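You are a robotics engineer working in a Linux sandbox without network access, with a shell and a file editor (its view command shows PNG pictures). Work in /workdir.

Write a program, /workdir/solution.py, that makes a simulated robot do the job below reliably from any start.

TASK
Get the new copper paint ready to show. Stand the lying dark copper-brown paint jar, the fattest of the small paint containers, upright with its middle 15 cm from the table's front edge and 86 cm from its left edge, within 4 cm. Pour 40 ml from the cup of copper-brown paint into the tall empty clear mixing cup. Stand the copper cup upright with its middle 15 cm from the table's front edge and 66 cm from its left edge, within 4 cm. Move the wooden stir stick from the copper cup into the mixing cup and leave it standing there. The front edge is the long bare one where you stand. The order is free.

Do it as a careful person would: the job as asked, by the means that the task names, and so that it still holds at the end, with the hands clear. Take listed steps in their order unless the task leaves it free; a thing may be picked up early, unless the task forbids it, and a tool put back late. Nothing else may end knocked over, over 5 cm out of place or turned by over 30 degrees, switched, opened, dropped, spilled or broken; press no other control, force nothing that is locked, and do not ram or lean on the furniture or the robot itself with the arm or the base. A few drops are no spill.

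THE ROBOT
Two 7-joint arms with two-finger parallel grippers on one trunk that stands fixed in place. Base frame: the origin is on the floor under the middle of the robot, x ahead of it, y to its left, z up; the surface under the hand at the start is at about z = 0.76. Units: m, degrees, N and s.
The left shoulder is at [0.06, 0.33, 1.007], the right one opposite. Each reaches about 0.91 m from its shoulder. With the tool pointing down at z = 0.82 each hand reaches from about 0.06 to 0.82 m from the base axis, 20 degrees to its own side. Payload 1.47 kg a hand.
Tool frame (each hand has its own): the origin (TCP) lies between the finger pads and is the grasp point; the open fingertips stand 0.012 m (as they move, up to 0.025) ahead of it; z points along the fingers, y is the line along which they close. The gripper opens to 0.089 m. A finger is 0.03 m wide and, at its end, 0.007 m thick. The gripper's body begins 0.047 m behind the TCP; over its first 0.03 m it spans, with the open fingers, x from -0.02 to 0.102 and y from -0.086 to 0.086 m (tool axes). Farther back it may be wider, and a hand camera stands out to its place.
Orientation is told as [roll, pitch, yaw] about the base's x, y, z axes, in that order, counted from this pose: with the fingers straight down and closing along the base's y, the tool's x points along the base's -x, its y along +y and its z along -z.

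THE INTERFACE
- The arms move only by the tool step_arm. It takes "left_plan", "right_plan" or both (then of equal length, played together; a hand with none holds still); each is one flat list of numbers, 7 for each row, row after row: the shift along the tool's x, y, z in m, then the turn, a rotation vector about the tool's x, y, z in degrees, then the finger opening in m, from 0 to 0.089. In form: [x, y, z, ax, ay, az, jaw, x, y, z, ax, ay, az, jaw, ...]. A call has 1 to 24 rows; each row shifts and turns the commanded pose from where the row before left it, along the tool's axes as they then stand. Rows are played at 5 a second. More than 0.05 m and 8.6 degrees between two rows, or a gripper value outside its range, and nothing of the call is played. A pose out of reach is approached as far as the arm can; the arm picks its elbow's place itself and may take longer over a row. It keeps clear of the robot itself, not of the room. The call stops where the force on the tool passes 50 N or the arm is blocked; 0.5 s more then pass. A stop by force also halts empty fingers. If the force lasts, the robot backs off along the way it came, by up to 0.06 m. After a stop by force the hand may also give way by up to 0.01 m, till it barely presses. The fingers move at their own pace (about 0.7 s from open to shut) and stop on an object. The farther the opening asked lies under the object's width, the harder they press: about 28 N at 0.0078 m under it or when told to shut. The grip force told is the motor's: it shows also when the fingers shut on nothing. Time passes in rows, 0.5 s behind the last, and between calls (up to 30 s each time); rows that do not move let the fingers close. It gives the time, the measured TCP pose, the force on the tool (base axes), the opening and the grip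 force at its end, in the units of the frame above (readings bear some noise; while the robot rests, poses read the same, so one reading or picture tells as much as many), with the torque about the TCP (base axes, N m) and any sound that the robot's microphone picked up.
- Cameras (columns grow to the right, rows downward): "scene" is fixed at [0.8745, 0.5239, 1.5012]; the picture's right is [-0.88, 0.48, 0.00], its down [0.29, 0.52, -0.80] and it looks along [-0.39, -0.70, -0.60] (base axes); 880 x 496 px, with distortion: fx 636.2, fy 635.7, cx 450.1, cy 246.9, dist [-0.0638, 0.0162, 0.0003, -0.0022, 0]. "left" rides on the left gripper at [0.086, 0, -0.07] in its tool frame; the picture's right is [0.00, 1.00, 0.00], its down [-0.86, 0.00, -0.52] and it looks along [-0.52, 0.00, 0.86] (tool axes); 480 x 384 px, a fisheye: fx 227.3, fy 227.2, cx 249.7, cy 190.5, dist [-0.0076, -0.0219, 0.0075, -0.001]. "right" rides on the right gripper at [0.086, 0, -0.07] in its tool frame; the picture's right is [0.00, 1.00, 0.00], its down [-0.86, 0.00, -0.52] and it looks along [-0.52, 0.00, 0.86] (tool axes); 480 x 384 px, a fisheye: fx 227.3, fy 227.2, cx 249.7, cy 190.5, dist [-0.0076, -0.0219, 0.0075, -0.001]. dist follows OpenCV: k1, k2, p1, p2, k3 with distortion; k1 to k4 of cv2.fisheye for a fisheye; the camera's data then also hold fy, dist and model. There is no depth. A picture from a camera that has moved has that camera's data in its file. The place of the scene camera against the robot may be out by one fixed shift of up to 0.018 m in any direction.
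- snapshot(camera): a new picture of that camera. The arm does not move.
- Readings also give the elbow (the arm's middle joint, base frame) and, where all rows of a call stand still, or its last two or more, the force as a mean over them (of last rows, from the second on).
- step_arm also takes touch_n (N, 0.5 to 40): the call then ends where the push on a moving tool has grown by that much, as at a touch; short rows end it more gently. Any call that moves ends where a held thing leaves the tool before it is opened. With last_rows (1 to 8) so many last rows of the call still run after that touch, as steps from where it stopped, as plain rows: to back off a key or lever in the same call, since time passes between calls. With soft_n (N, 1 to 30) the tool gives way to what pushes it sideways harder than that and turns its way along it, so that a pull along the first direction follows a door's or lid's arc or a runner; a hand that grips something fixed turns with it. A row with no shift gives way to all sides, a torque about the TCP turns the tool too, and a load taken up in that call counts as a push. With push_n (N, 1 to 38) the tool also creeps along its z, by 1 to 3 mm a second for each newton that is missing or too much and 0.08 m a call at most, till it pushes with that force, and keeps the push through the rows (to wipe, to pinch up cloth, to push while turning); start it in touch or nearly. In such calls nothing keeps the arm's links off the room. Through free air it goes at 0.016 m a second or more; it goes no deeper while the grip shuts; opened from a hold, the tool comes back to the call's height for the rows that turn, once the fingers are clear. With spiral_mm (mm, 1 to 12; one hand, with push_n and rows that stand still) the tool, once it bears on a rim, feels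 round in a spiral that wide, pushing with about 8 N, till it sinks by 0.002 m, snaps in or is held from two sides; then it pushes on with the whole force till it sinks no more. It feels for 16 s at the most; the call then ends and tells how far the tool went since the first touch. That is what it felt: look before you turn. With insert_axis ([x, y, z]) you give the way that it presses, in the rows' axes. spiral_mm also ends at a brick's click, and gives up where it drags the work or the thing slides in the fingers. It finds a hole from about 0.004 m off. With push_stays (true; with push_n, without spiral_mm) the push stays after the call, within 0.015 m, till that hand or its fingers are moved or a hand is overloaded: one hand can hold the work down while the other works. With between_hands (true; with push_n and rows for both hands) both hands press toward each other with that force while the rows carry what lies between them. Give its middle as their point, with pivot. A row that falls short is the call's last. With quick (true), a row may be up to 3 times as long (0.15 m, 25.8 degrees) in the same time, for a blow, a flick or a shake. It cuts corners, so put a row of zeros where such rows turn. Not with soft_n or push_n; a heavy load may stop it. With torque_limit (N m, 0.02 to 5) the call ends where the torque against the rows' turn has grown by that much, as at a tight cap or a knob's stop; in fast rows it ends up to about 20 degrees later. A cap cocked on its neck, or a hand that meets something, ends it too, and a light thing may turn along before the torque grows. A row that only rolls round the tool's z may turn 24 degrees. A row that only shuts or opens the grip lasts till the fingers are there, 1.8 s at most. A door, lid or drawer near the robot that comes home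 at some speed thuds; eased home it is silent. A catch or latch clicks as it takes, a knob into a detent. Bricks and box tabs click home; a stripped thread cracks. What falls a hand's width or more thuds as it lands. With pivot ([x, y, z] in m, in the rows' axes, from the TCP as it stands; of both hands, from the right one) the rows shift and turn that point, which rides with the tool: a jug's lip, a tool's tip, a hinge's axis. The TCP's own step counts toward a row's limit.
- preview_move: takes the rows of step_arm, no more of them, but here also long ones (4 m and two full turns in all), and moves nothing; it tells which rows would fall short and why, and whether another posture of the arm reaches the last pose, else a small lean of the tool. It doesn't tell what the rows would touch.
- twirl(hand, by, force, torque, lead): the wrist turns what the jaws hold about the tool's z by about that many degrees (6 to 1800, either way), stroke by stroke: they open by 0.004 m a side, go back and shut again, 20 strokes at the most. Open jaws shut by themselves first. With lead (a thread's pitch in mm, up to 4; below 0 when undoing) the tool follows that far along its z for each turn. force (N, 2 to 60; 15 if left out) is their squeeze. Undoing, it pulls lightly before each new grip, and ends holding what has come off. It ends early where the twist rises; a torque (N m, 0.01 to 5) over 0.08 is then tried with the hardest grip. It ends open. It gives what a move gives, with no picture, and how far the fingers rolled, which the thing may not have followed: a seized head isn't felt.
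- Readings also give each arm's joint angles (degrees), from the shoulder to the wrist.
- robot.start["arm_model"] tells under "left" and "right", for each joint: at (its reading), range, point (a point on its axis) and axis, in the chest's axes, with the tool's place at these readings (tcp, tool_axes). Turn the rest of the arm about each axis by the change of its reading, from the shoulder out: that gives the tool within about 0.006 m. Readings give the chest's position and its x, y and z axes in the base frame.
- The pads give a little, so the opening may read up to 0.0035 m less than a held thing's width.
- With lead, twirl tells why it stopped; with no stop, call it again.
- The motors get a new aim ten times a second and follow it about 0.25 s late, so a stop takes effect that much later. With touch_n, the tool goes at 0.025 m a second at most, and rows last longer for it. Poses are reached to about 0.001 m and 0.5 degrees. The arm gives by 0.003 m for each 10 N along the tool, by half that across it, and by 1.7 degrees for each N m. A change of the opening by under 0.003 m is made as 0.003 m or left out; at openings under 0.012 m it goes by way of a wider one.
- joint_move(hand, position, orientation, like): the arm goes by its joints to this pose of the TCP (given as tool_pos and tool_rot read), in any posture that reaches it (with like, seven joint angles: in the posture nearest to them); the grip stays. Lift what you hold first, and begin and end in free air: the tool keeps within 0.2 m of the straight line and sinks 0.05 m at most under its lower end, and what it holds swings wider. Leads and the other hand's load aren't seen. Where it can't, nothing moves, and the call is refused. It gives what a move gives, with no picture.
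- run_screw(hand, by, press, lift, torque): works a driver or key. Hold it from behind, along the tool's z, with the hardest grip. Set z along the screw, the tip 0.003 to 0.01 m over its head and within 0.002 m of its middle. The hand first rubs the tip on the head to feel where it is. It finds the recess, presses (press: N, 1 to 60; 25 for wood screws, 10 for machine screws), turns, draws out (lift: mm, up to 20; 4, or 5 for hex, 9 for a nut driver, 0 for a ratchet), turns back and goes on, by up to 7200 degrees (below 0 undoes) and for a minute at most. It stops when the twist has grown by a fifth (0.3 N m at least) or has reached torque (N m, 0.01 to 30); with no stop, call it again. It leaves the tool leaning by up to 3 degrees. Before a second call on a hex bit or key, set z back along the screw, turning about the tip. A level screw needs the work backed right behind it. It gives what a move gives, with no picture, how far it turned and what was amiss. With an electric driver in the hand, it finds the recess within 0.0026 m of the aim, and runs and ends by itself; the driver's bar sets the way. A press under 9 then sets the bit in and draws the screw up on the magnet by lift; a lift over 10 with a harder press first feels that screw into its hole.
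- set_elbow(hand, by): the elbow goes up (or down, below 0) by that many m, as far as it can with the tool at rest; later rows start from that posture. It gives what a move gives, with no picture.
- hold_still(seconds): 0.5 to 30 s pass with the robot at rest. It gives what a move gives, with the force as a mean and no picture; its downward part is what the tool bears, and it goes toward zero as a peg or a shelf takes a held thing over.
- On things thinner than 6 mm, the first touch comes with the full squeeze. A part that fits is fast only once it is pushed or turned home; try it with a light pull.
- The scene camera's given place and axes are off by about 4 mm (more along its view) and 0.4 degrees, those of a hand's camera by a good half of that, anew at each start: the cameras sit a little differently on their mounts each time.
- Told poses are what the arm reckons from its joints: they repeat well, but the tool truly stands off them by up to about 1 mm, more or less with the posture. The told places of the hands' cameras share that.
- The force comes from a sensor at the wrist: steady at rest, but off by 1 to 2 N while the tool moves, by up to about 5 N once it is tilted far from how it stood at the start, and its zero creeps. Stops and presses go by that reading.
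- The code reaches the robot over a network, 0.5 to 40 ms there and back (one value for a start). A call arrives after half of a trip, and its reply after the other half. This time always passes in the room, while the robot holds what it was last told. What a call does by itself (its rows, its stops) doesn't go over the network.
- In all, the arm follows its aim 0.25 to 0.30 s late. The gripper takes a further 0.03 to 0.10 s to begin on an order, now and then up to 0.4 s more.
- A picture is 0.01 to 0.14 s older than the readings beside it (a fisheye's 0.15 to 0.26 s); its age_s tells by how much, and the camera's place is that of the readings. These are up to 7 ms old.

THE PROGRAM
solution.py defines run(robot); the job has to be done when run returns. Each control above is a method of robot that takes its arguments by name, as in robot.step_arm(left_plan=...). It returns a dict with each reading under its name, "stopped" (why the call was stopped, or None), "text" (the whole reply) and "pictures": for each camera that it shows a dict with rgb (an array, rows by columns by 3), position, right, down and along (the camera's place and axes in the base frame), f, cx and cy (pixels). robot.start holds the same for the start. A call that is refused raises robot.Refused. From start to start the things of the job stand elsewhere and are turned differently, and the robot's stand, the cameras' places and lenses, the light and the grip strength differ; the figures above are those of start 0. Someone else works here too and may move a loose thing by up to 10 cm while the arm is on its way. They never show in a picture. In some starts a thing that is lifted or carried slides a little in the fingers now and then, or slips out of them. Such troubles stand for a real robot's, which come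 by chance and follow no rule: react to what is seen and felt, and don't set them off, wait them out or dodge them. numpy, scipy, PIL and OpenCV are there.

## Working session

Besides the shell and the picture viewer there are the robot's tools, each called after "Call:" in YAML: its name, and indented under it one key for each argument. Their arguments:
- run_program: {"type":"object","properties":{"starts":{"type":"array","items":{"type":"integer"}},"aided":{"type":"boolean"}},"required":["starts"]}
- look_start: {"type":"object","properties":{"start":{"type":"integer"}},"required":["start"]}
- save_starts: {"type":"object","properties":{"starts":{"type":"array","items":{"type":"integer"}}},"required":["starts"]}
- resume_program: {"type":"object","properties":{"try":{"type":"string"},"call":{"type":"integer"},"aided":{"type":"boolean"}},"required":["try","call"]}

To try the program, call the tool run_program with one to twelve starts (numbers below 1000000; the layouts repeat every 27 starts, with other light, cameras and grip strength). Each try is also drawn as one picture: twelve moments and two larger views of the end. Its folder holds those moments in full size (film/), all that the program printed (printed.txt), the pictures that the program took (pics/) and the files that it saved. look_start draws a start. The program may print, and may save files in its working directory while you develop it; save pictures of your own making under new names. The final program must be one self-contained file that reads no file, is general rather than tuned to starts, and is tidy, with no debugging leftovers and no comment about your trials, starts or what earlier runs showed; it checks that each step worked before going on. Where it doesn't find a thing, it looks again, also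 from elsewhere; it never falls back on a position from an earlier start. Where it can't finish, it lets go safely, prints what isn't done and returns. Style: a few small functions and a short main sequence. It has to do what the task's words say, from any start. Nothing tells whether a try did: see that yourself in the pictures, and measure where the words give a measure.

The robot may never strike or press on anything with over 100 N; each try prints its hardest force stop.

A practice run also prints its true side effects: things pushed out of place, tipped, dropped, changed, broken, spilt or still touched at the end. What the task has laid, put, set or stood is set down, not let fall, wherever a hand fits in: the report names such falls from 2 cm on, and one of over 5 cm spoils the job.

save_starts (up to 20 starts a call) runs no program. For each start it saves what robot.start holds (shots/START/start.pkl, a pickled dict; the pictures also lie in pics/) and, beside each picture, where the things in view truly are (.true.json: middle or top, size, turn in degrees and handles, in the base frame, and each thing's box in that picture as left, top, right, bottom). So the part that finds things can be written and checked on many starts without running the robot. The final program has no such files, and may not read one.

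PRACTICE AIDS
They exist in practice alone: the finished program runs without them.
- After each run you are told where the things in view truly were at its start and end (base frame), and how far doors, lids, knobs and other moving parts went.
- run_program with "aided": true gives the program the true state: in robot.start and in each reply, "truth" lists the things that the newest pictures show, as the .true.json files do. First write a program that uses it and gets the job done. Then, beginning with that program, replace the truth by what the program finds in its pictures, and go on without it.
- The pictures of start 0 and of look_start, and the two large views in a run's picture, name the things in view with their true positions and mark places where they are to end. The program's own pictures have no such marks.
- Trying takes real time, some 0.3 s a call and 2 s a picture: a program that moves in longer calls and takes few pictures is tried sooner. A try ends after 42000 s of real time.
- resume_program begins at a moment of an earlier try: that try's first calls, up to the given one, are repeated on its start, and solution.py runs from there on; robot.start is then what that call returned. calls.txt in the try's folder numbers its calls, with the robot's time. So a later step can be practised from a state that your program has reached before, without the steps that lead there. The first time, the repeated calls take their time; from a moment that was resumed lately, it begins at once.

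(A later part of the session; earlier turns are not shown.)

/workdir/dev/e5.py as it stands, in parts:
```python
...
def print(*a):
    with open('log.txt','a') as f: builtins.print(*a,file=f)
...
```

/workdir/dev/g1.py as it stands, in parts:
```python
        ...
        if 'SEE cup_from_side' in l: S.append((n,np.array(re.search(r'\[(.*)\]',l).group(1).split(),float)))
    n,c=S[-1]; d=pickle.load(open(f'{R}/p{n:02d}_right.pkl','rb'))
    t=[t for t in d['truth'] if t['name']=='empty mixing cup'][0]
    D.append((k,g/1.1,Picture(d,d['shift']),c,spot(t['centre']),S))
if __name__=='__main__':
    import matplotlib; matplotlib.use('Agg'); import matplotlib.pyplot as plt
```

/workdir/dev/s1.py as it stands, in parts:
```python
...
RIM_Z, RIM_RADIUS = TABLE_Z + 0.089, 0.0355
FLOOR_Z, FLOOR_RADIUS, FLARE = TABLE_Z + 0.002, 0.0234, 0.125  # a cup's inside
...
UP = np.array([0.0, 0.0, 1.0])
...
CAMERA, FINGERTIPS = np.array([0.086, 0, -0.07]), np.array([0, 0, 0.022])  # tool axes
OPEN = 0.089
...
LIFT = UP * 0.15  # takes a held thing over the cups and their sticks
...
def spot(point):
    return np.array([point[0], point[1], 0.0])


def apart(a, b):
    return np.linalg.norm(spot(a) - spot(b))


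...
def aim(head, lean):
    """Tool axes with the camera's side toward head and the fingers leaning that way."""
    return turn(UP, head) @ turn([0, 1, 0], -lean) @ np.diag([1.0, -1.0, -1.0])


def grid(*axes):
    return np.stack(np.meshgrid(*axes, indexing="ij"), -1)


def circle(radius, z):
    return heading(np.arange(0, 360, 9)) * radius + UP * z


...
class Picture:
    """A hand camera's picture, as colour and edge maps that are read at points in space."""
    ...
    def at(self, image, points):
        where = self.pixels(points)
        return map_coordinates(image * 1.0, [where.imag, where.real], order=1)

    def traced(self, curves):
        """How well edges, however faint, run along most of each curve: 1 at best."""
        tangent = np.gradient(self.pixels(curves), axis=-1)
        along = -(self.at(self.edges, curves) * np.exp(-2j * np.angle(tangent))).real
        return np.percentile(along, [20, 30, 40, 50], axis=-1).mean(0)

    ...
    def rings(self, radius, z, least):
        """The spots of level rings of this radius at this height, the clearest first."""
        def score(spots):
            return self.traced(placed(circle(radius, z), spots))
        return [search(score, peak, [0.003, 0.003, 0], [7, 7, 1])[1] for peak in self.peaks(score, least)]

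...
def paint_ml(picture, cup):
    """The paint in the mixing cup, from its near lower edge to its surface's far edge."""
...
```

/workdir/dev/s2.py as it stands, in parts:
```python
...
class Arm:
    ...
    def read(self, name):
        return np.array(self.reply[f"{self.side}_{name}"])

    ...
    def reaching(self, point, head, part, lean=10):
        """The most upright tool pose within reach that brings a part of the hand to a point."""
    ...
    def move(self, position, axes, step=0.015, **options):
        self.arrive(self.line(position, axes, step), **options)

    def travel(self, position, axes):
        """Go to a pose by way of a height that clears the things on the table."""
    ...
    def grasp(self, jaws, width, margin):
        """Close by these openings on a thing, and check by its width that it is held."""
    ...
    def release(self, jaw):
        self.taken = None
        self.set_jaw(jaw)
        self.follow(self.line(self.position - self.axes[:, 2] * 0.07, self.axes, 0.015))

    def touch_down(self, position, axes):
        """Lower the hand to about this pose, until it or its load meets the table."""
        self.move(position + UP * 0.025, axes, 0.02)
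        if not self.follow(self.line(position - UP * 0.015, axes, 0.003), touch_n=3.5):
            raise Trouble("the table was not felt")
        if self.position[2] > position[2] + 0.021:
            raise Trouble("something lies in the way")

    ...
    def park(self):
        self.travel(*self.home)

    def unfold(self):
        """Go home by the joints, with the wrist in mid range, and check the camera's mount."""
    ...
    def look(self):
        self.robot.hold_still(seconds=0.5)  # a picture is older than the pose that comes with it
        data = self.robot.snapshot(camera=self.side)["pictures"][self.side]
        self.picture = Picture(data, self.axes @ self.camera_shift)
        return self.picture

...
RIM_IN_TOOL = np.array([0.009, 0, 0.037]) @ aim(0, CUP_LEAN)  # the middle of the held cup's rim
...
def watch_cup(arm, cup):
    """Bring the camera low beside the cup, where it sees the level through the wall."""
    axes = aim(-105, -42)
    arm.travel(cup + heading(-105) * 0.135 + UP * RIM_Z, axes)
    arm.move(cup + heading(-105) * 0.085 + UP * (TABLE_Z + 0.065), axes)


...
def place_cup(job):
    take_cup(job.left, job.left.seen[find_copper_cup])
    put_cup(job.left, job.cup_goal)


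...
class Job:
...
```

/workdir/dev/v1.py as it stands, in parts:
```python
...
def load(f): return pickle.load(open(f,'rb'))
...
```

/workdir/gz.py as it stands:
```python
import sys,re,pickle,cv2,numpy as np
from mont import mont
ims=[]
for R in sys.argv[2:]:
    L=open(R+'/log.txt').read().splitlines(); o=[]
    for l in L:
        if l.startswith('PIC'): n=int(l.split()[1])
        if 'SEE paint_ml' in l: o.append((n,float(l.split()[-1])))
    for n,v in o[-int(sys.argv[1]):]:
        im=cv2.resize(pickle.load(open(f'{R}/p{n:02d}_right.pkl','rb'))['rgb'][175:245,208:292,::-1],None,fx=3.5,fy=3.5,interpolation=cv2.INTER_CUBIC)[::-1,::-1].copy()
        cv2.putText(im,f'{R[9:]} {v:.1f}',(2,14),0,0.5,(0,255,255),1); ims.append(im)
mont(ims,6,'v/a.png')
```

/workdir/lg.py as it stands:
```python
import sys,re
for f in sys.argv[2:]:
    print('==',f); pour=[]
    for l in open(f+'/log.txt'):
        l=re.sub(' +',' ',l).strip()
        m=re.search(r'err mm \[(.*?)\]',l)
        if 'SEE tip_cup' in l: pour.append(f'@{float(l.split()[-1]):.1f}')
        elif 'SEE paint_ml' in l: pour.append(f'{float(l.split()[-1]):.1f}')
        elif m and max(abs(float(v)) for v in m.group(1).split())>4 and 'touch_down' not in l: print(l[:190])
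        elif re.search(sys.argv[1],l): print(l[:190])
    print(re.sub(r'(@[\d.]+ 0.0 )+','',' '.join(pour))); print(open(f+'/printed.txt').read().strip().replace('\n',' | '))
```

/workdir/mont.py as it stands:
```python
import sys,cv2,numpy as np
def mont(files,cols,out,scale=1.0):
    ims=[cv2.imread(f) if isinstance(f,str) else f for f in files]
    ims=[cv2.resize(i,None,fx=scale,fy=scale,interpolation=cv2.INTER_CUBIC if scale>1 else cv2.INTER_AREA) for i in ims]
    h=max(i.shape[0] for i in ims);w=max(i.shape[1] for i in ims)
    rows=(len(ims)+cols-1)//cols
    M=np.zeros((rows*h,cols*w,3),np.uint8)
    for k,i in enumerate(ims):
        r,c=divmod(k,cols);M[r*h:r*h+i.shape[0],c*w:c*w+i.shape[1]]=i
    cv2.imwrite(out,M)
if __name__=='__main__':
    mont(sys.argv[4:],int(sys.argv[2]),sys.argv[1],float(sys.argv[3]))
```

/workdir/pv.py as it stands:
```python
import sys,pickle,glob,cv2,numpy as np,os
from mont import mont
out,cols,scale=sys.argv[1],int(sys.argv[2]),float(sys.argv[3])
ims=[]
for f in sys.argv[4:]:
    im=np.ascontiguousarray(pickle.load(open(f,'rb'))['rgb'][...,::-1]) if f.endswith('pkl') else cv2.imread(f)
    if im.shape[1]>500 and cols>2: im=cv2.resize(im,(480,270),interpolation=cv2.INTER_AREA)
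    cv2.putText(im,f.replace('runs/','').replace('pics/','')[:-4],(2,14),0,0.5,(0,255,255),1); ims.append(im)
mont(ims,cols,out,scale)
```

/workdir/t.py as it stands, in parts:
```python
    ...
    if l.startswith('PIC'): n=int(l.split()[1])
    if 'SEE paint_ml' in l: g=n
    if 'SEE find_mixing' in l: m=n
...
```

```bash
cd /workdir; f(){ sed 's/  */ /g; s/\[ /[/g; s/\. / /g; s/follow<//' | cut -c1-${1:-170}; }
echo 27; awk '/t=62.9/,0' runs/015_start27/log.txt | grep "set_jaw<grasp" | head -5 | f 210
echo 35; awk '/t=70.6/,0' runs/015_start35/log.txt | grep "^t=" | head -5 | f 150;  grep "right" runs/015_start35/log.txt | grep "^t=" | sed -n '2,3p;13,17p' | f 140
echo 37; grep -E "^t=" runs/015_start37/log.txt | sed -n '20,24p' | f 140; cat dev/ik.py
grep -B2 -E "cup_stands_at 0|find_copper_cup None" runs/015_start29/log.txt | grep PIC | head -4;  awk '/put_cup/,0' runs/015_start29/log.txt | grep -E "PIC|SEE" | head -8
```

```text
27
t=63.7 left set_jaw<grasp [0.496 0.094 0.787] err mm [0.1 -0.3 2.4] q [47 22 -19 122 12 38 -19.] F [0.1 1.1 2.9] w 0.012 0.2 stopped in row 1 (left hand): the force on the tool passed its limit at 50 N (the rea
t=88.3 left set_jaw<grasp [0.499 0.094 0.787] err mm [0.2 -0.7 1.9] q [45 22 -17 122 10 38 -19.] F [-0.2 -0.2 3.8] w 0.0115 0.1 
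t=111.7 left set_jaw<grasp [0.502 0.098 0.787] err mm [-0.3 0.1 2.4] q [41 22 -14 122 8 37 -16.] F [-0.3 0 -0.1] w 0.012 0.3 stopped in row 1 (left hand): the force on the tool passed its limit at 50 N (the rea
t=144.1 left set_jaw<grasp [0.665 0.067 0.812] err mm [0.2 0.2 -0.1] q [12 38 1 105 103 46 -140.] F [-0.4 0.1 -1.1] w 0.0715 0.1 
t=145.1 left set_jaw<grasp [0.665 0.068 0.812] err mm [0.1 0.2 0.4] q [12 38 1 105 103 46 -139.] F [-0.4 0.5 0 ] w 0.0612 9.3 
35
t=70.6 left travel<look_down [0.387 -0.052 1.107] err mm [0.5 0.3 0.1] q [53 -3 -3 100 -0 73 0.] F [0.2 0.3 0.3] w 0.0016 24.0 
t=73.4 left travel<move_stick [0.41 -0.15 1.051] err mm [-5.1 20.5 11.4] q [60 11 3 93 -29 71 34.] F [0.2 0 0.2] w 0.0016 24.3 
t=74.2 left put_back<back_off [0.405 -0.13 1.044] err mm [-0.3 0.5 0.8] q [60 11 3 95 -30 68 35.] F [0.5 0.1 0.2] w 0.0016 24.4 
t=77.7 left put_back<back_off [0.659 0.112 1.044] err mm [1.2 -1.4 1.1] q [35 10 -19 106 31 35 12.] F [-0.1 -0.1 0.3] w 0.0016 23.6 
t=84.3 left put_back<back_off [0.659 0.112 0.894] err mm [0.1 0.1 0 ] q [27 22 -8 113 54 18 -12.] F [0.2 -0.4 2.5] w 0.0016 23.8 
t=31.9 right travel<f [0.455 -0.108 0.961] err mm [0.3 -0.6 -1.8] q [92 -28 -82 164 -34 -30 -15.] F [-1.7 -0.4 1.2] w 0.089 0.0 
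t=33.0 right travel<f [0.455 -0.108 0.849] err mm [-0.4 0.3 -0.4] q [133 -44 -125 162 -25 -49 -40.] F [-1.6 -0.6 1.2] w 0.089 0.1 
t=47.2 right travel<park [0.391 -0.162 0.961] err mm [0.2 0.4 -0.1] q [102 22 -115 167 -72 -73 30.] F [-1.6 -0.2 1.3] w 0.0883 0.1 
t=49.6 right travel<park [0.44 -0.38 1.1 ] err mm [0.8 -1.3 0 ] q [72 43 -127 114 -122 -81 118.] F [-2 0.7 0.5] w 0.0883 0.1 
t=282.8 right travel<look_down [0.649 -0.214 1.107] err mm [-60.7 -47.6 -2.4] q [22 45 -55 36 -138 -94 164.] F [-1.2 0 0.7] w 0.0883 0.0 
t=284.5 right travel<park [0.44 -0.38 1.1 ] err mm [-0.2 0.6 0.9] q [102 23 -134 110 -146 -64 139.] F [-2.4 0.4 1.5] w 0.0883 0.2 
t=286.7 right travel<look_down [0.649 -0.214 1.107] err mm [-59.8 -49.7 -2.5] q [17 46 -42 30 -146 -95 169.] F [-1 0.3 0.6] w 0.0883 0.0 
37
t=49.4 left travel<park [0.634 0.124 0.961] err mm [-0.4 0.3 -0.3] q [-29 24 53 137 10 -35 -27.] F [0.5 0.1 -0.1] w 0.0887 0.1 
t=53.1 left travel<park [0.44 0.38 1.1 ] err mm [1.5 -0.4 1 ] q [-90 -28 50 111 -138 -68 132.] F [0.4 -0.4 0 ] w 0.0887 0.2 
t=55.7 left travel<f [0.606 0.04 0.98 ] err mm [-20.1 39.3 12.7] q [-143 -64 107 28 -113 -94 165.] F [0 0.1 -0.3] w 0.0301 0.0 
t=58.8 left travel<park [0.44 0.38 1.1 ] err mm [1.6 -1 -0.6] q [-92 -30 51 111 -136 -69 130.] F [0.1 0 -0.2] w 0.0301 0.0 
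t=62.2 left travel<look_down [0.481 -0.068 0.977] err mm [-0.6 1.5 1.9] q [-126 -65 110 28 -116 -94 165.] F [0.3 0.2 -0.5] w 0.0884 0.0 
import pickle,numpy as np
from base import *
M=pickle.load(open('/workdir/shots/0/start.pkl','rb'))['arm_model']
def fk(side,q):
    m=M[side]; R=np.eye(3); t=np.array([0,0,1.007]); P=[];A=[]
    for i in range(7):
        p=np.array(m['point'][i]);a=unit(m['axis'][i]); P.append(R@p+t);A.append(R@a)
        Q=turn(a,q[i]-m['at'][i]); t=t+R@(p-Q@p); R=R@Q
    return R@m['tcp']+t,R@np.array(m['tool_axes']).T,np.array(P),np.array(A)
def ik(side,q,p,R):
    q=np.array(q,float); lim=np.array(M[side]['range']); lim[3]=[25,172]
    for _ in range(60):
        t,Q,P,A=fk(side,q); e=np.r_[p-t,0.3*Rot.from_matrix(R@Q.T).as_rotvec()]
        if np.linalg.norm(e)<1e-4: break
        J=np.vstack([np.cross(A,t-P).T,0.3*A.T])
        q=np.clip(q+np.degrees(np.clip(J.T@np.linalg.solve(J@J.T+1e-4*np.eye(6),e),-.2,.2)),lim[:,0],lim[:,1])
    return q,np.linalg.norm(e)
def go(side,q,p,R,n=15):
    p0,R0,_,_=fk(side,q); w=Rot.from_matrix(R@R0.T).as_rotvec(); p=np.array(p,float)
    for k in range(1,n+1): q,e=ik(side,q,p0+(p-p0)*k/n,Rot.from_rotvec(w*k/n).as_matrix()@R0)
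    return q,e
PIC 12 left
PIC 25 left
PIC 38 left
PIC 103 left
PIC 103 left
SEE find_copper_cup None
PIC 104 left
SEE find_copper_cup None
PIC 105 left
SEE find_copper_cup None
PIC 106 left
SEE find_copper_cup None
```

```bash
cd /workdir; R=runs/015_start29; python pv.py v/a.png 3 1 $R/p12_left.pkl $R/p13_left.pkl $R/p103_left.pkl; cat > /tmp/a.py <<'E'
import pickle
exec(open('/workdir/dev/s1.py').read())
for n in (12,13,103,104,105):
    d=pickle.load(open(f'runs/015_start29/p{n}_left.pkl','rb')); p=Picture(d,d['shift'])
    for cup in p.rings(RIM_RADIUS,RIM_Z,0.15)[:5]:
        wall, paint = cup + circle(0.031, RIM_Z - 0.03), cup + circle(0.015, FLOOR_Z + 0.005)
        if cup[0]<0.6: print(n,cup.round(3),p.traced(cup+circle(RIM_RADIUS,RIM_Z)).round(2),'wall',np.median(p.at(p.light, wall)).round(2),'cop',p.at(p.copper, paint).mean().round(2),'other',p.at(p.vivid & ~p.copper, cup + circle(0.02, RIM_Z)).mean().round(2))
print(pickle.load(open('/workdir/shots/0/start.pkl','rb'))['arm_model']['left']['range'])
E
python /tmp/a.py
```

```text
12 [ 0.578 -0.082  0.   ] 0.19 wall 0.97 cop 0.0 other 0.0
13 [0.371 0.152 0.   ] 0.48 wall 0.14 cop 0.0 other 0.0
13 [0.553 0.05  0.   ] 0.41 wall 0.51 cop 0.0 other 0.0
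103 [0.343 0.148 0.   ] 0.9 wall 0.35 cop 0.34 other 0.0
103 [0.544 0.361 0.   ] 0.52 wall 0.88 cop 0.0 other 0.0
103 [0.146 0.263 0.   ] 0.33 wall 0.6 cop 0.0 other 0.0
103 [ 0.192 -0.013  0.   ] 0.31 wall 0.24 cop 0.04 other 0.0
103 [0.189 0.347 0.   ] 0.25 wall 0.4 cop 0.02 other 0.0
104 [0.552 0.052 0.   ] 0.88 wall 0.75 cop 1.0 other 0.0
104 [0.345 0.145 0.   ] 0.8 wall 0.34 cop 0.0 other 0.0
105 [0.343 0.148 0.   ] 0.83 wall 0.47 cop 0.27 other 0.0
105 [0.551 0.051 0.   ] 0.82 wall 0.88 cop 0.86 other 0.0
105 [0.193 0.226 0.   ] 0.19 wall 0.23 cop 0.04 other 0.0
105 [ 0.466 -0.013  0.   ] 0.17 wall 0.92 cop 0.0 other 0.0
[[-175.0, 175.0], [-116.0, 118.0], [-175.0, 175.0], [-3.0, 181.0], [-175.0, 175.0], [-95.0, 178.0], [-175.0, 175.0]]
```

View /workdir/v/a.png

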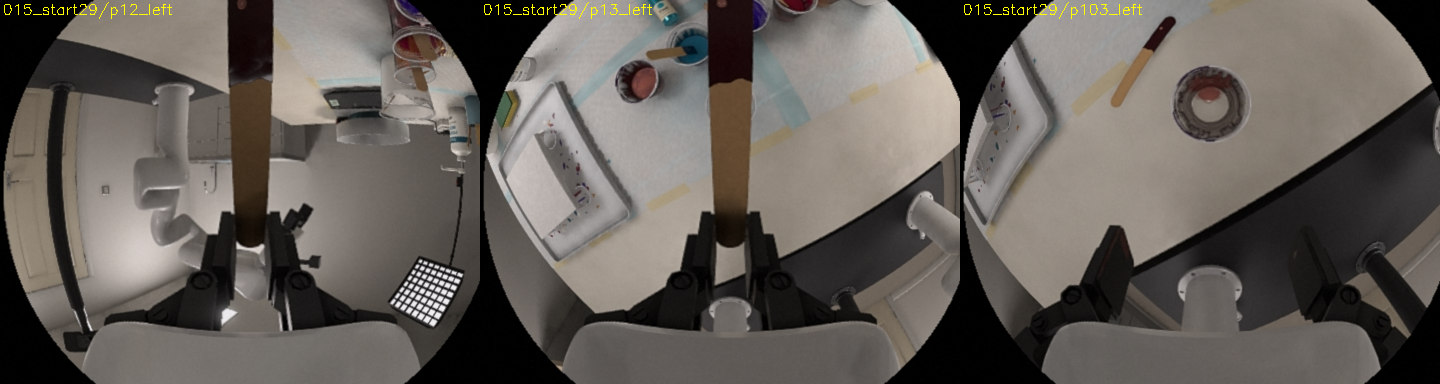

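```bash
cd /workdir; python lg.py XXXX runs/015_start29 runs/015_start39 | grep "@" | cut -c1-700; python gz.py 6 runs/015_start29; cat > /tmp/a.py <<'E'
import pickle,glob,re
from multiprocessing import Pool
exec(open('/workdir/dev/s1.py').read())
def job(f):
    d=pickle.load(open(f,'rb')); p=Picture(d,d['shift']); o=[]
    rgb = gaussian_filter(p.data["rgb"].astype(float), (0.6, 0.6, 0))
    ahead = rgb[20:200, 100:380].reshape(-1, 3); white = np.median(ahead[ahead[:, 1] >= np.median(ahead[:, 1])], 0); n=np.log(rgb/white+0.03)
    for cup in p.rings(RIM_RADIUS,RIM_Z,0.5):
        wall, paint = cup + circle(0.031, RIM_Z - 0.03), cup + circle(0.015, FLOOR_Z + 0.005)
        t=min([t for t in d['truth'] if 'centre' in t and 'stick' not in t['name']],key=lambda t:apart(t['centre'],cup))
        name=t['name'] if apart(t['centre'],cup)<0.015 else 'none'
        if 'copper paint cup'==name and cup[0]<0.45: name+=' poured'
        o.append((name,p.traced(cup+circle(RIM_RADIUS,RIM_Z)),np.median(p.at(p.light, wall)),p.at(p.copper, paint).mean(),p.at(p.vivid & ~p.copper, cup + circle(0.02, RIM_Z)).mean(),p.at(p.vivid & ~p.copper, paint).mean(),p.at(p.copper|((p.light>0.55)&~p.vivid), paint).mean(),np.median(p.at(n[...,0]-n[...,1],wall)),np.median(p.at(n[...,2]-n[...,1],wall))))
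    return o
F=[]
for R in sorted(glob.glob('runs/01[235]_*')):
    k=0
    for l in open(R+'/log.txt'):
        if l.startswith('PIC'): n=l.split()[1:]
        if l.startswith('SEE find_copper_cup') and k<22: F.append(f'{R}/p{int(n[0]):02d}_{n[1]}.pkl'); k+=1
A=sum(Pool(4).map(job,F),[]); pickle.dump((F,A),open('/tmp/A.pkl','wb')); print(len(F),'ring wall cop other otherfloor cop|bare wallred wallblue')
for n in sorted({a[0] for a in A}):
    X=np.array([a[1:] for a in A if a[0]==n]); print(n,len(X),' '.join(f'{a:.2f}/{b:.2f}/{c:.2f}' for a,b,c in zip(X.min(0),np.median(X,0),X.max(0))))
E
python /tmp/a.py
```

```text
0.0 0.0 @66.0 12.7 @68.2 21.0 @69.8 28.1 @70.3 31.6 @71.1 33.8 @71.8 36.3 @72.1 37.6 @72.4 37.6 @73.2 37.6 @74.0 37.8 @74.8 37.6 @75.6 37.4 @76.4 37.4 @77.2 37.4 @78.0 37.2 @78.8 37.4 @79.6 37.2 @80.4 37.4 @81.2 37.2 @82.0 37.4 @82.8 37.6 @83.6 37.4 @84.4 37.4 @85.2 37.4 @86.0 37.4 @86.8 37.6 @87.6 37.2 @88.4 37.8 @89.2 37.4 @90.0 37.4 @90.8 37.4 @91.6 37.4 @92.4 37.4 @93.2 37.6 @94.0 37.2 @94.8 37.4 @95.6 37.2 @96.4 37.2 @97.2 37.4 @98.0 37.2 @98.8 37.4 @99.6 37.4 @0.0 37.6
0.0 0.0 @63.0 16.4 @63.3 21.0 @64.5 26.1 @64.8 28.5 @65.1 30.8 @65.4 32.8 @0.0 33.2 33.0 33.4 @48.0 33.6 @49.2 33.6 @50.5 33.4 @51.8 33.6 @53.0 33.8 @54.2 33.4 @55.5 33.6 @56.8 33.6 @58.0 33.4 @59.3 33.6 @60.6 33.8 @61.7 33.8 @63.0 33.6 @64.3 33.4 @65.6 33.8 @66.7 35.7 @67.1 37.8 @67.4 40.3 @0.0 41.4
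151 ring wall cop other otherfloor cop|bare wallred wallblue
berry paint cup 2 0.82/0.82/0.82 0.32/0.32/0.32 0.33/0.35/0.37 0.73/0.73/0.73 0.35/0.35/0.36 0.41/0.45/0.49 0.21/0.22/0.23 0.04/0.04/0.05
copper paint cup 96 0.78/0.87/0.93 0.15/0.18/0.45 0.52/0.93/1.00 0.00/0.00/0.12 0.00/0.00/0.07 0.63/0.94/1.00 0.16/0.42/0.58 -0.07/-0.00/0.03
copper paint cup poured 50 0.79/0.89/0.92 0.17/0.20/0.48 0.00/1.00/1.00 0.00/0.00/0.00 0.00/0.00/0.00 0.23/1.00/1.00 0.07/0.39/0.48 -0.05/-0.02/0.03
empty mixing cup 98 0.56/0.75/0.88 0.69/0.84/0.94 0.00/0.00/1.00 0.00/0.00/0.00 0.00/0.00/0.00 0.06/0.79/1.00 -0.07/-0.01/0.03 -0.04/-0.00/0.05
none 4 0.56/0.62/0.68 0.56/0.71/0.85 0.00/0.00/0.00 0.00/0.30/0.62 0.00/0.03/0.31 0.26/0.71/1.00 -0.06/-0.05/0.00 0.01/0.02/0.05
teal paint cup 101 0.59/0.88/0.93 0.36/0.42/0.53 0.00/0.00/0.00 0.04/0.57/0.68 0.00/0.46/0.75 0.00/0.08/0.29 -0.24/-0.18/-0.06 0.03/0.08/0.09
violet paint cup 76 0.71/0.86/0.90 0.25/0.31/0.37 0.00/0.00/0.00 0.81/0.97/1.00 0.00/0.02/0.60 0.08/0.30/0.42 0.08/0.12/0.17 0.20/0.37/0.44
```

View /workdir/v/a.png

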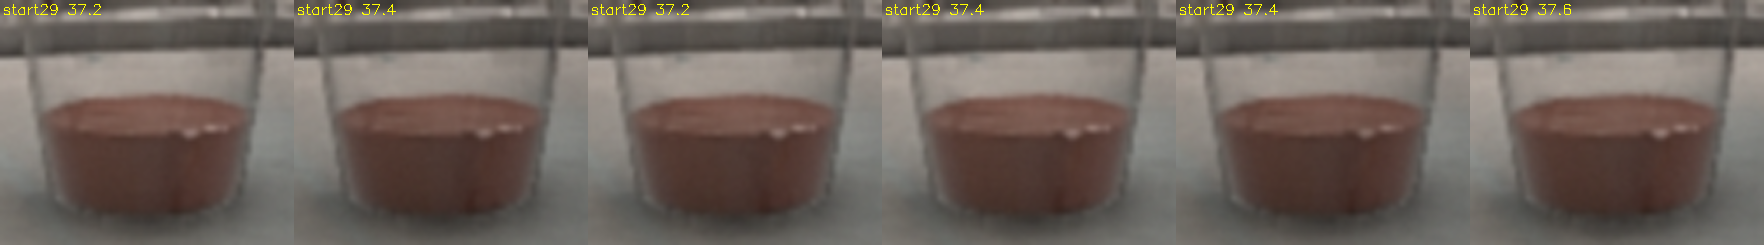

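```bash
cd /workdir; cat > /tmp/a.py <<'E'
import pickle,glob,re,cv2
from mont import mont
exec(open('/workdir/dev/s1.py').read())
R='runs/015_start29'; o=[]; t=0
for l in open(R+'/log.txt'):
    if l.startswith('PIC'): n=int(l.split()[1])
    if 'SEE tip_cup' in l: t=float(l.split()[-1])
    if 'SEE paint_ml' in l: o.append((n,t,float(l.split()[-1])))
ims=[]
for n,t,v in [o[i] for i in (1,2,8,10,12,14,15,17,20,24,32,-2,-1)]:
    im=cv2.resize(pickle.load(open(f'{R}/p{n:02d}_right.pkl','rb'))['rgb'][175:384,180:320,::-1],None,fx=1.7,fy=1.7,interpolation=cv2.INTER_CUBIC)[::-1,::-1].copy()
    im=cv2.convertScaleAbs(im,alpha=1.5); cv2.putText(im,f'{t:.1f} {v:.1f}',(2,14),0,0.5,(0,255,255),1); ims.append(im)
mont(ims,7,'v/a.png')
E
PYTHONPATH=. python /tmp/a.py; ls runs/015_start29/film
```

```text
00_0s.png
01_33s.png
02_73s.png
03_110s.png
04_163s.png
05_228s.png
06_320s.png
07_439s.png
08_605s.png
09_712s.png
10_832s.png
11_924s.pngTraceback (most recent call last):
  File "/tmp/a.py", line 1, in <module>
    import pickle,glob,re,cv2
ModuleNotFoundError: No module named 'cv2'
```

View /workdir/v/a.png

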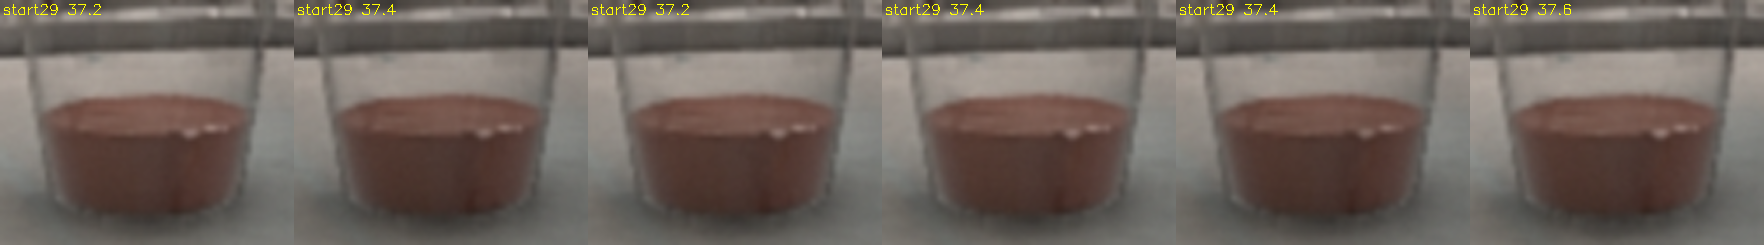

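```bash
cd /workdir; python - < /tmp/a.py
```

```text
(no output)
```

View /workdir/v/a.png

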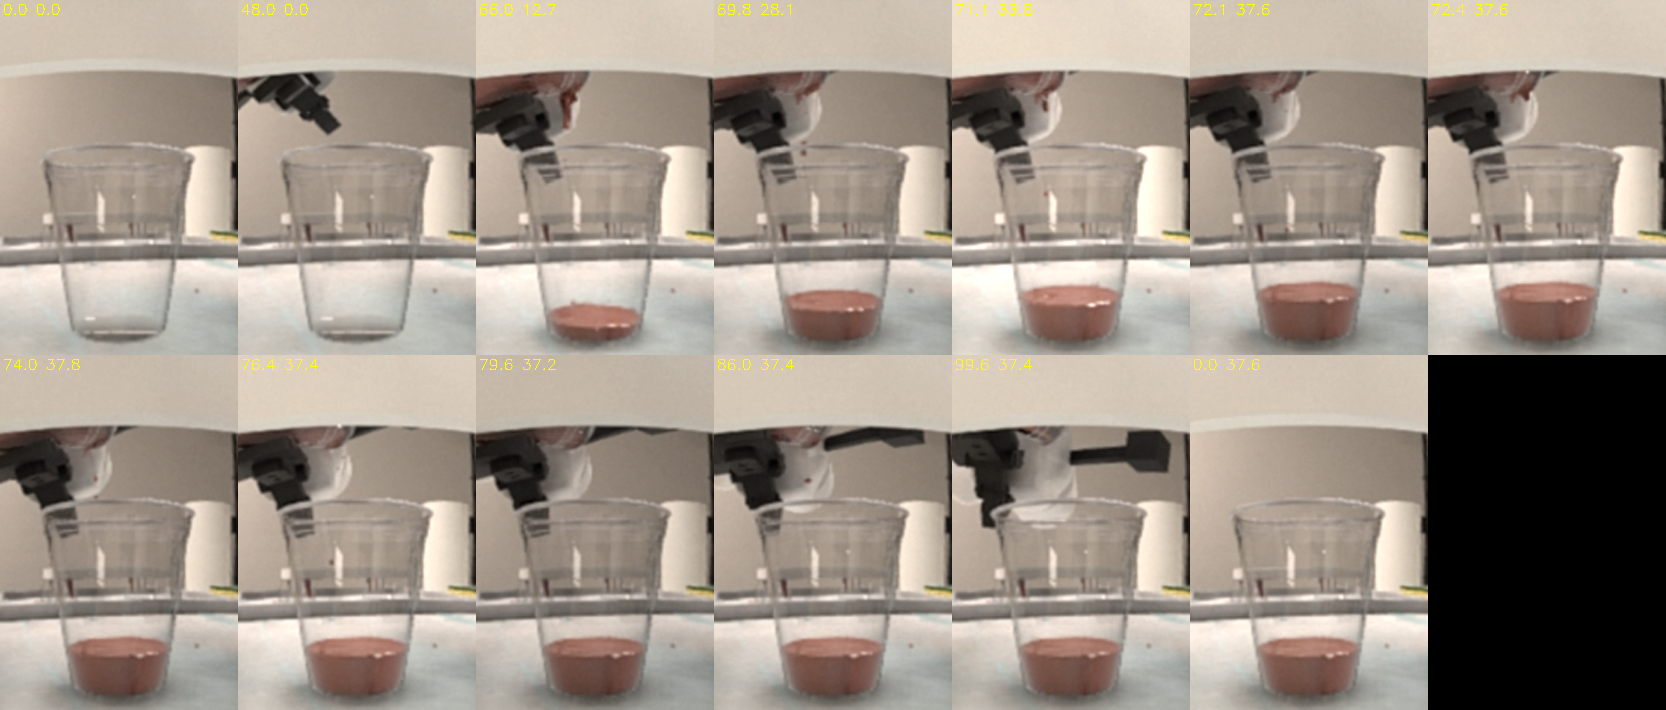

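```bash
cd /workdir
grep -E "put_cup|release<pour|dose" runs/015_start29/log.txt | cut -c1-60 | tail -9; T=$(grep "release<pour" runs/015_start29/log.txt | tail -1 | sed 's/t=\([0-9.]*\).*/\1/'); grep " $T s" runs/015_start29/calls.txt
cat > dev/weigh3.py <<'E'

def run(robot):
    import cv2
    job=Job(robot); job.left.park(); a=job.right
    cup=np.array([0.552,0.051,0]); watch_cup(a,cup); print('level',paint_ml(a.look(),cup)); robot.hold_still(seconds=20); print('level',paint_ml(a.look(),cup)); a.release(OPEN); a.park(); a.unfold()
    job.left.seen[find_copper_cup]=np.array([0.342,0.146,0]); job.cup_goal=np.array([0.36,0.32,0]); place_cup(job); job.left.park()
    sc=np.array([0.59,-0.6,0]); R=aim(-10,63)
    P=lambda c,dz: spot(c)+UP*(RIM_Z+dz)-R@RIM_IN_TOOL
    p=P(cup,0); a.travel(p-R[:,2]*0.08,R); a.move(p,R); a.grasp([0.072,0.056],0.063,0.007); a.move(p+LIFT,R,0.02); a.look()
    q=P(sc,0.018); mid=np.array([0.5,sc[1]+0.22,q[2]+0.15])
    a.move(mid,R,0.025); a.move(q+LIFT,R,0.025); a.touch_down(q,R); a.release(OPEN)
    a.travel(*a.reaching(sc+[-0.12,0,1.04],0,CAMERA,lean=25)); job.robot.hold_still(seconds=2); pic=a.look()
    t=np.arange(-0.05,0.05,0.0004); g=grid(-t[50:200],-t,0.78)[:,:,0]+sc+[-0.1,0,0]
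    cv2.imwrite('scale_a.png',np.dstack([pic.at(pic.data['rgb'][...,k],g) for k in(2,1,0)]).astype(np.uint8))
E
cat dev/s1.py dev/s2.py dev/dbg.py dev/weigh3.py > solution.py; python -c "import solution"
```

```text
t=479.4 left follow<tip_cup<dose [0.514 0.058 0.927] err mm 
t=482.5 left follow<tip_cup<dose [0.515 0.058 0.928] err mm 
t=485.6 left follow<tip_cup<dose [0.515 0.058 0.928] err mm 
t=495.8 left follow<tip_cup<dose [0.511 0.057 0.963] err mm 
t=499.5 left follow<put_cup<pour_paint [0.343 0.156 0.963] e
t=501.4 left follow<touch_down<put_cup [0.343 0.156 0.838] e
t=504.2 left follow<touch_down<put_cup [0.343 0.156 0.798] e
t=507.1 left follow<release<put_cup [0.36  0.215 0.843] err 
t=509.6 right follow<release<pour_paint [ 0.518 -0.076  0.87
423 509.6 s step_arm
```

Call:
resume_program:
  try: "015_start29"
  call: 423
  aided: true

```text
start 29: the program crashed; ended at 586 s after 36 calls; force stops 0; side effects: none; picture: runs/016_start29/film.png
truly, at the start (base frame, m): copper paint jar middle [0.792, -0.092, 0.787], turned -88.0 degrees; bare table front top [0.317, -0.1, 0.76], turned -90.0 degrees; copper paint cup middle [0.669, 0.155, 0.806], turned -90.0 degrees; empty mixing cup middle [0.552, 0.051, 0.806], turned 130.0 degrees; copper stir stick middle [0.666, 0.174, 0.831], turned -169.0 degrees; cup pour top [0.552, 0.051, 0.766], turned 130.0 degrees; kitchen scale tare button middle [0.489, -0.655, 0.781], slid to -0.0 (shut 0.0, open 0.002); kitchen scale middle [0.575, -0.6, 0.771], turned -90.0 degrees; spinner switch middle [0.458, -0.86, 0.784], turned to -12.0 degrees (shut -12.0, open 12.0); white stir stick middle [0.673, -0.347, 0.825], turned -103.0 degrees
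truly, at the end (base frame, m): copper paint jar middle [0.792, -0.092, 0.787], turned -88.0 degrees; bare table front top [0.317, -0.1, 0.76], turned -90.0 degrees; copper paint cup middle [0.36, 0.32, 0.804], turned -130.0 degrees; empty mixing cup middle [0.552, 0.051, 0.806], turned 130.0 degrees; copper stir stick middle [0.447, 0.187, 0.762], turned -158.0 degrees; cup pour top [0.552, 0.051, 0.766], turned 130.0 degrees; violet stir stick middle [0.683, -0.026, 0.831], turned 161.0 degrees; teal stir stick middle [0.672, 0.073, 0.83], turned 178.0 degrees; violet paint cup middle [0.676, -0.044, 0.806], turned -90.0 degrees; teal paint cup middle [0.671, 0.054, 0.806], turned -90.0 degrees; berry stir stick middle [0.673, -0.119, 0.831], turned -171.0 degrees; berry paint cup middle [0.676, -0.139, 0.806], turned -90.0 degrees; gold stir stick middle [0.681, -0.211, 0.831], turned -173.0 degrees; small riser cup middle [0.57, 0.45, 0.788], turned -90.0 degrees; gold paint cup middle [0.683, -0.23, 0.806], turned -90.0 degrees; violet paint bottle middle [0.792, -0.043, 0.778], turned -86.0 degrees
truly, parts that move: kitchen scale tare button slides from 0 (shut) to 2 (open) mm: -0 at the start, -0 to -0 on the way, -0 at the end; spinner switch turns from -12 (shut) to 12 (open) degrees: -12 at the start, -12 to -12 on the way, -12 at the end; teal bottle lid turns from 0 (shut) to 150 (open) degrees: 0 at the start, 0 to 0 on the way, 0 at the end
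level 38.843911920324565
level 38.63266188733154
Traceback (most recent call last):
  File "solution.py", line 805, in run
    p=P(cup,0); a.travel(p-R[:,2]*0.08,R); a.move(p,R); a.grasp([0.072,0.056],0.063,0.007); a.move(p+LIFT,R,0.02); a.look()
                ~~~~~~~~^^^^^^^^^^^^^^^^^
  File "solution.py", line 386, in travel
    self.move(spot(position) + UP * TRAVEL_Z, axes, step)
    ~~~~~~~~~^^^^^^^^^^^^^^^^^^^^^^^^^^^^^^^^^^^^^^^^^^^^
  File "solution.py", line 378, in move
    self.arrive(self.line(position, axes, step), **options)
    ~~~~~~~~~~~^^^^^^^^^^^^^^^^^^^^^^^^^^^^^^^^^^^^^^^^^^^^
  File "solution.py", line 375, in arrive
    raise Trouble(f"the {self.side} hand fell short of {poses[-1][0].round(2)}")
<run_path>.Trouble: the right hand fell short of [0.47 0.06 0.96]
```

```bash
cd /workdir; sed -i 's/R=aim(-10,63)/R=aim(20,55)/; s/a.move(mid,R,0.025); a.move(q+LIFT/R=aim(-10,55); a.move(mid,R,0.025); a.move(q+LIFT/; s/robot.hold_still(seconds=20); print(.level.,paint_ml(a.look(),cup)); //' dev/weigh3.py; cat dev/s1.py dev/s2.py dev/dbg.py dev/weigh3.py > solution.py; python -c "import solution"
```

```text
(no output)
```

Call:
resume_program:
  try: "015_start29"
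  call: 423
  aided: true

```text
start 29: the program ran to its end; ended at 592 s after 52 calls; force stops 0; side effects: cup pour was pushed out of place; picture: runs/017_start29/film.png
truly, at the start (base frame, m): copper paint jar middle [0.792, -0.092, 0.787], turned -88.0 degrees; bare table front top [0.317, -0.1, 0.76], turned -90.0 degrees; copper paint cup middle [0.669, 0.155, 0.806], turned -90.0 degrees; empty mixing cup middle [0.552, 0.051, 0.806], turned 130.0 degrees; copper stir stick middle [0.666, 0.174, 0.831], turned -169.0 degrees; cup pour top [0.552, 0.051, 0.766], turned 130.0 degrees; kitchen scale tare button middle [0.489, -0.655, 0.781], slid to -0.0 (shut 0.0, open 0.002); kitchen scale middle [0.575, -0.6, 0.771], turned -90.0 degrees; spinner switch middle [0.458, -0.86, 0.784], turned to -12.0 degrees (shut -12.0, open 12.0); white stir stick middle [0.673, -0.347, 0.825], turned -103.0 degrees
truly, at the end (base frame, m): copper paint jar middle [0.792, -0.092, 0.787], turned -88.0 degrees; bare table front top [0.317, -0.1, 0.76], turned -90.0 degrees; copper paint cup middle [0.359, 0.32, 0.804], turned -130.0 degrees; empty mixing cup middle [0.59, -0.607, 0.824], turned 100.0 degrees; copper stir stick middle [0.447, 0.187, 0.762], turned -158.0 degrees; cup pour top [0.59, -0.607, 0.784], turned 100.0 degrees; kitchen scale tare button middle [0.489, -0.655, 0.781], slid to -0.0 (shut 0.0, open 0.002); kitchen scale middle [0.575, -0.6, 0.771], turned -90.0 degrees; spinner switch middle [0.458, -0.86, 0.784], turned to -12.0 degrees (shut -12.0, open 12.0); small riser cup middle [0.57, 0.45, 0.788], turned -90.0 degrees; spinner plate middle [0.615, -0.86, 0.819], turned to -0.0 degrees (shut 0.0, open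 360.0); paint spinner middle [0.615, -0.86, 0.815], turned -90.0 degrees; white stir stick middle [0.673, -0.347, 0.825], turned -103.0 degrees; measuring jug middle [0.697, -0.365, 0.822], turned 133.0 degrees; blank canvas middle [0.655, 0.535, 0.819], turned -90.0 degrees; drip tray middle [0.655, 0.535, 0.773], turned -90.0 degrees
truly, parts that move: kitchen scale tare button slides from 0 (shut) to 2 (open) mm: -0 at the start, -0 to -0 on the way, -0 at the end; spinner switch turns from -12 (shut) to 12 (open) degrees: -12 at the start, -12 to -12 on the way, -12 at the end; spinner plate turns from 0 (shut) to 360 (open) degrees: -0 at the start, -0 to -0 on the way, -0 at the end; medium pump slides from 0 (shut) to 18 (open) mm: -0 at the start, -0 to -0 on the way, -0 at the end
level 38.843911920324565
```

```bash
cd /workdir; cp dev/good_014.py solution.py; R=runs/017_start29; ls $R; python pv.py v/a.png 3 1 $R/p*.pkl $R/scale_a.png
```

```text
calls.txt
film
film.png
log.txt
p00_right.pkl
p01_right.pkl
p02_left.pkl
p03_right.pkl
p04_right.pkl
pics
printed.txt
scale_a.png
solution.py
```

View /workdir/v/a.png

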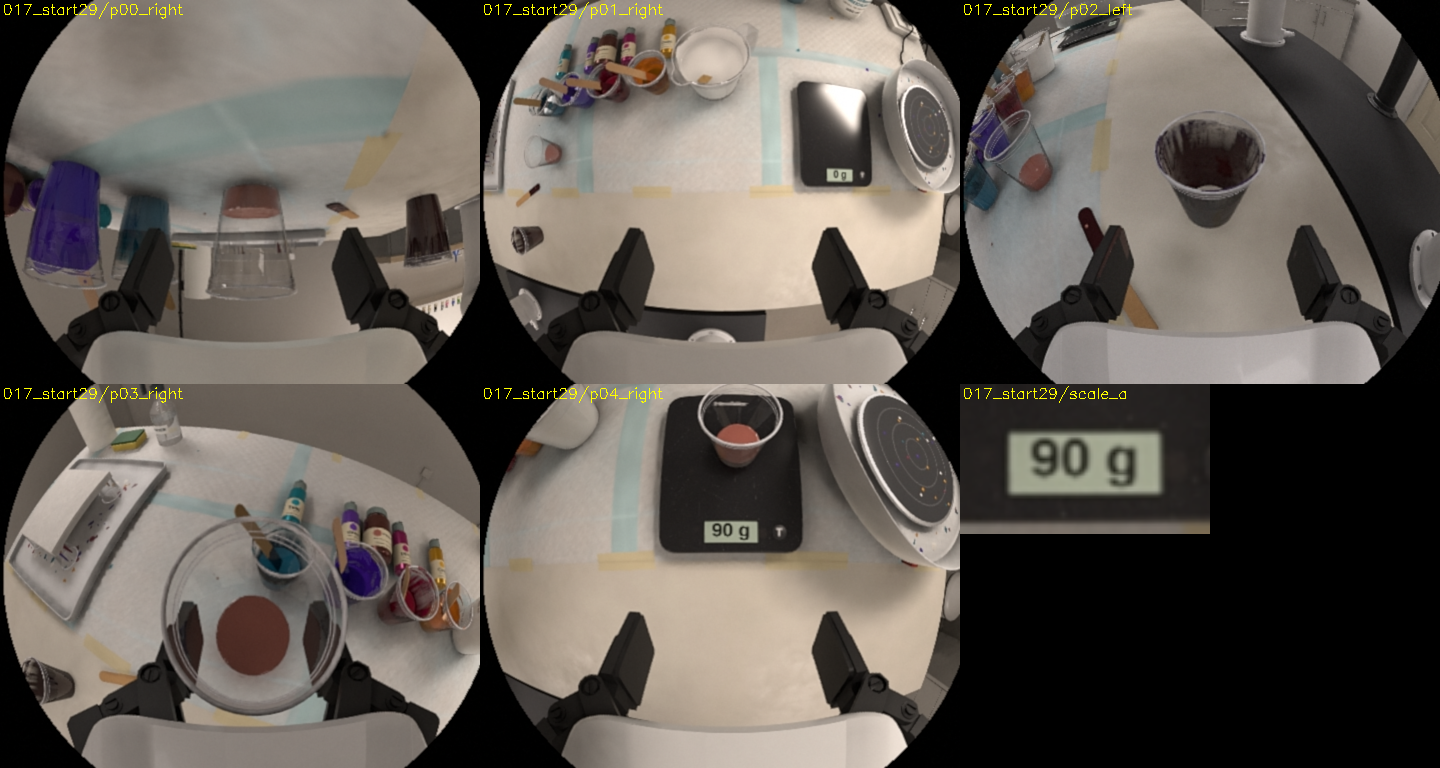

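```bash
cd /workdir; cat > dev/flow.py <<'E'
import glob,re,numpy as np,pickle
from scipy.optimize import least_squares
S=[]
for R in sorted(glob.glob('runs/01[45]_*')):
    snaps=[float(l.split()[1]) for l in open(R+'/calls.txt') if 'snapshot' in l]; o=[]; tilt=None
    for l in open(R+'/log.txt'):
        if l.startswith('t='): t=float(l.split()[0][2:])
        if l.startswith('PIC'): n=int(l.split()[1])
        if 'SEE tip_cup' in l: tilt=float(l.split()[-1]); te=t
        if 'SEE paint_ml' in l and tilt is not None:
            o.append((te,tilt,snaps[n],float(l.split()[-1])))
            if tilt==0: break
    if 'start29' in R: o=[x for x in o if 0<x[1]<72.2]
    if len(o)>5: S.append(np.array(o))
def sim(o,k,c,p,th0):
    T=[o[0,0]-4];A=[0]
    for (te,tl,ts,v) in o:
        d=0.2*(int(abs(tl-A[-1])/3)+2); T+= [te-0.22-d,te-0.22]; A+=[A[-1],tl]
    t=np.arange(o[0,0],o[-1,2],0.1); th=np.interp(t,T,A); V=0; out=[]
    for a in th: V+=0.1*c*(max(k*(a-th0)-V,0)/10)**p; out.append(V)
    return np.interp(o[:,2]-0.5,t,out)
def res(x): return np.concatenate([(sim(o,*x[:3],t0)-o[:,3])*(o[:,3]>8)+np.maximum(sim(o,*x[:3],t0)-9,0)*(o[:,3]<=8) for o,t0 in zip(S,x[3:])])
r=least_squares(res,[4,1,1.5]+[55]*len(S),loss='soft_l1'); print(r.x.round(2),res(r.x)[res(r.x)!=0].std(), np.diff(S[0][:,2]).round(1))
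E
python dev/flow.py; python lg.py XXXX runs/015_start{27,28,30,31,32,33,36,38} | grep "@" | cut -c1-250
```

```text
[ 2.82  1.14  0.   55.25 54.83 54.8  54.77 55.31 54.96 54.76 54.76 55.02
 54.76 55.32 54.8  54.98 55.3  55.25 55.1  54.76 54.8  55.22 54.54 55.32
 54.89] 6.362855907097175 [4.7 4.7 4.7 4.8 4.7 4.8 4.5 4.8 3.6 3.1 3.  7.2]
0.0 0.0 @63.0 11.2 @65.8 21.2 @67.0 27.3 @67.9 38.8 @68.2 40.3 @0.0 41.6
0.0 0.0 @66.0 16.0 @66.6 20.4 @69.4 29.9 @69.7 33.0 @70.3 36.7 @70.6 38.6 @70.9 39.7 @0.0 40.5
0.0 0.0 @63.0 8.1 @66.0 20.1 @66.9 26.1 @68.1 31.6 @68.4 36.1 @68.7 36.7 @69.5 38.6 @69.8 40.1 @0.0 41.4
0.0 0.0 @60.0 14.7 @61.2 21.0 @63.4 28.9 @63.7 33.0 @64.0 36.7 @64.3 38.4 @64.6 39.9 @0.0 40.8
0.0 0.0 @60.0 16.6 @60.4 21.4 @62.8 32.4 @63.1 36.1 @63.4 38.0 @63.7 39.7 @0.0 41.0
0.0 0.0 0.0 @63.0 11.2 @65.8 19.5 @67.8 27.7 @68.1 32.4 @68.4 34.0 @69.2 35.9 @69.5 37.6 @69.8 39.3 @0.0 40.1
0.0 0.0 0.0 @60.0 8.1 @63.0 20.6 @63.6 26.9 @64.6 29.3 @66.1 33.4 @66.4 37.2 @66.7 39.1 @0.0 42.3
0.0 0.0 0.0 @66.0 14.2 @67.5 19.7 @70.1 28.1 @70.4 33.2 @70.7 34.9 @71.3 37.0 @71.6 38.0 @71.9 39.5 @0.0 40.8/workdir/dev/flow.py:20: RuntimeWarning: divide by zero encountered in scalar power
  for a in th: V+=0.1*c*(max(k*(a-th0)-V,0)/10)**p; out.append(V)
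/workdir/dev/flow.py:22: RuntimeWarning: invalid value encountered in multiply
  def res(x): return np.concatenate([(sim(o,*x[:3],t0)-o[:,3])*(o[:,3]>8)+np.maximum(sim(o,*x[:3],t0)-9,0)*(o[:,3]<=8) for o,t0 in zip(S,x[3:])])
```

```bash
cd /workdir; python - <<'E'
import re
t=open('dev/flow.py').read()
t=t[:t.index('r=least')]+'''if __name__=='__main__':
    t0=[o[o[:,3]>0][0,1]-6 for o in S]
    r=least_squares(res,[4,2,1.5]+t0,bounds=([1,.1,.5]+[40]*len(S),[9,20,5]+[70]*len(S)),loss='soft_l1'); x=r.x; print(x.round(2),res(x)[res(x)!=0].std())
    for o,t in list(zip(S,x[3:]))[8:16]: print((o[:,3]-sim(o,*x[:3],t))[o[:,3]>0].round(1))
'''
open('dev/flow.py','w').write(t)
E
python dev/flow.py; python gz.py 6 runs/015_start27 runs/015_start36
```

```text
[ 4.    0.1   3.32 57.19 49.5  51.21 50.58 56.09 54.8  51.36 51.02 55.03
 50.56 57.99 50.27 54.08 56.66 57.81 55.4  50.71 49.58 55.62 52.46 57.63
 53.25] 1.1027753837503207
[ 0.   1.3  1.   0.6 -0.3 -0.8 -0.4 -0.3 -0.4]
[-0.6 -0.8 -0.5  1.   0.8  0.2  0.   0. ]
[ 2.5  1.   2.2  1.1 -0.3 -0.6 -1.3 -1.2 -1.2]
[-0.9 -1.2 -1.4  0.8  0.3  0.7  0.9]
[-2.5 -3.3 -4.   2.7  1.7  2.3]
[ 0.7 -0.3  0.7 -0.4  0.5  0.2 -0.6 -0.6]
[ 1.5  1.3  1.   0.2 -0.9 -1.2 -2.1]
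[-1.4 -0.1 -0.2  0.2  1.7  0.4  0.1 -0.5 -0. ]
```

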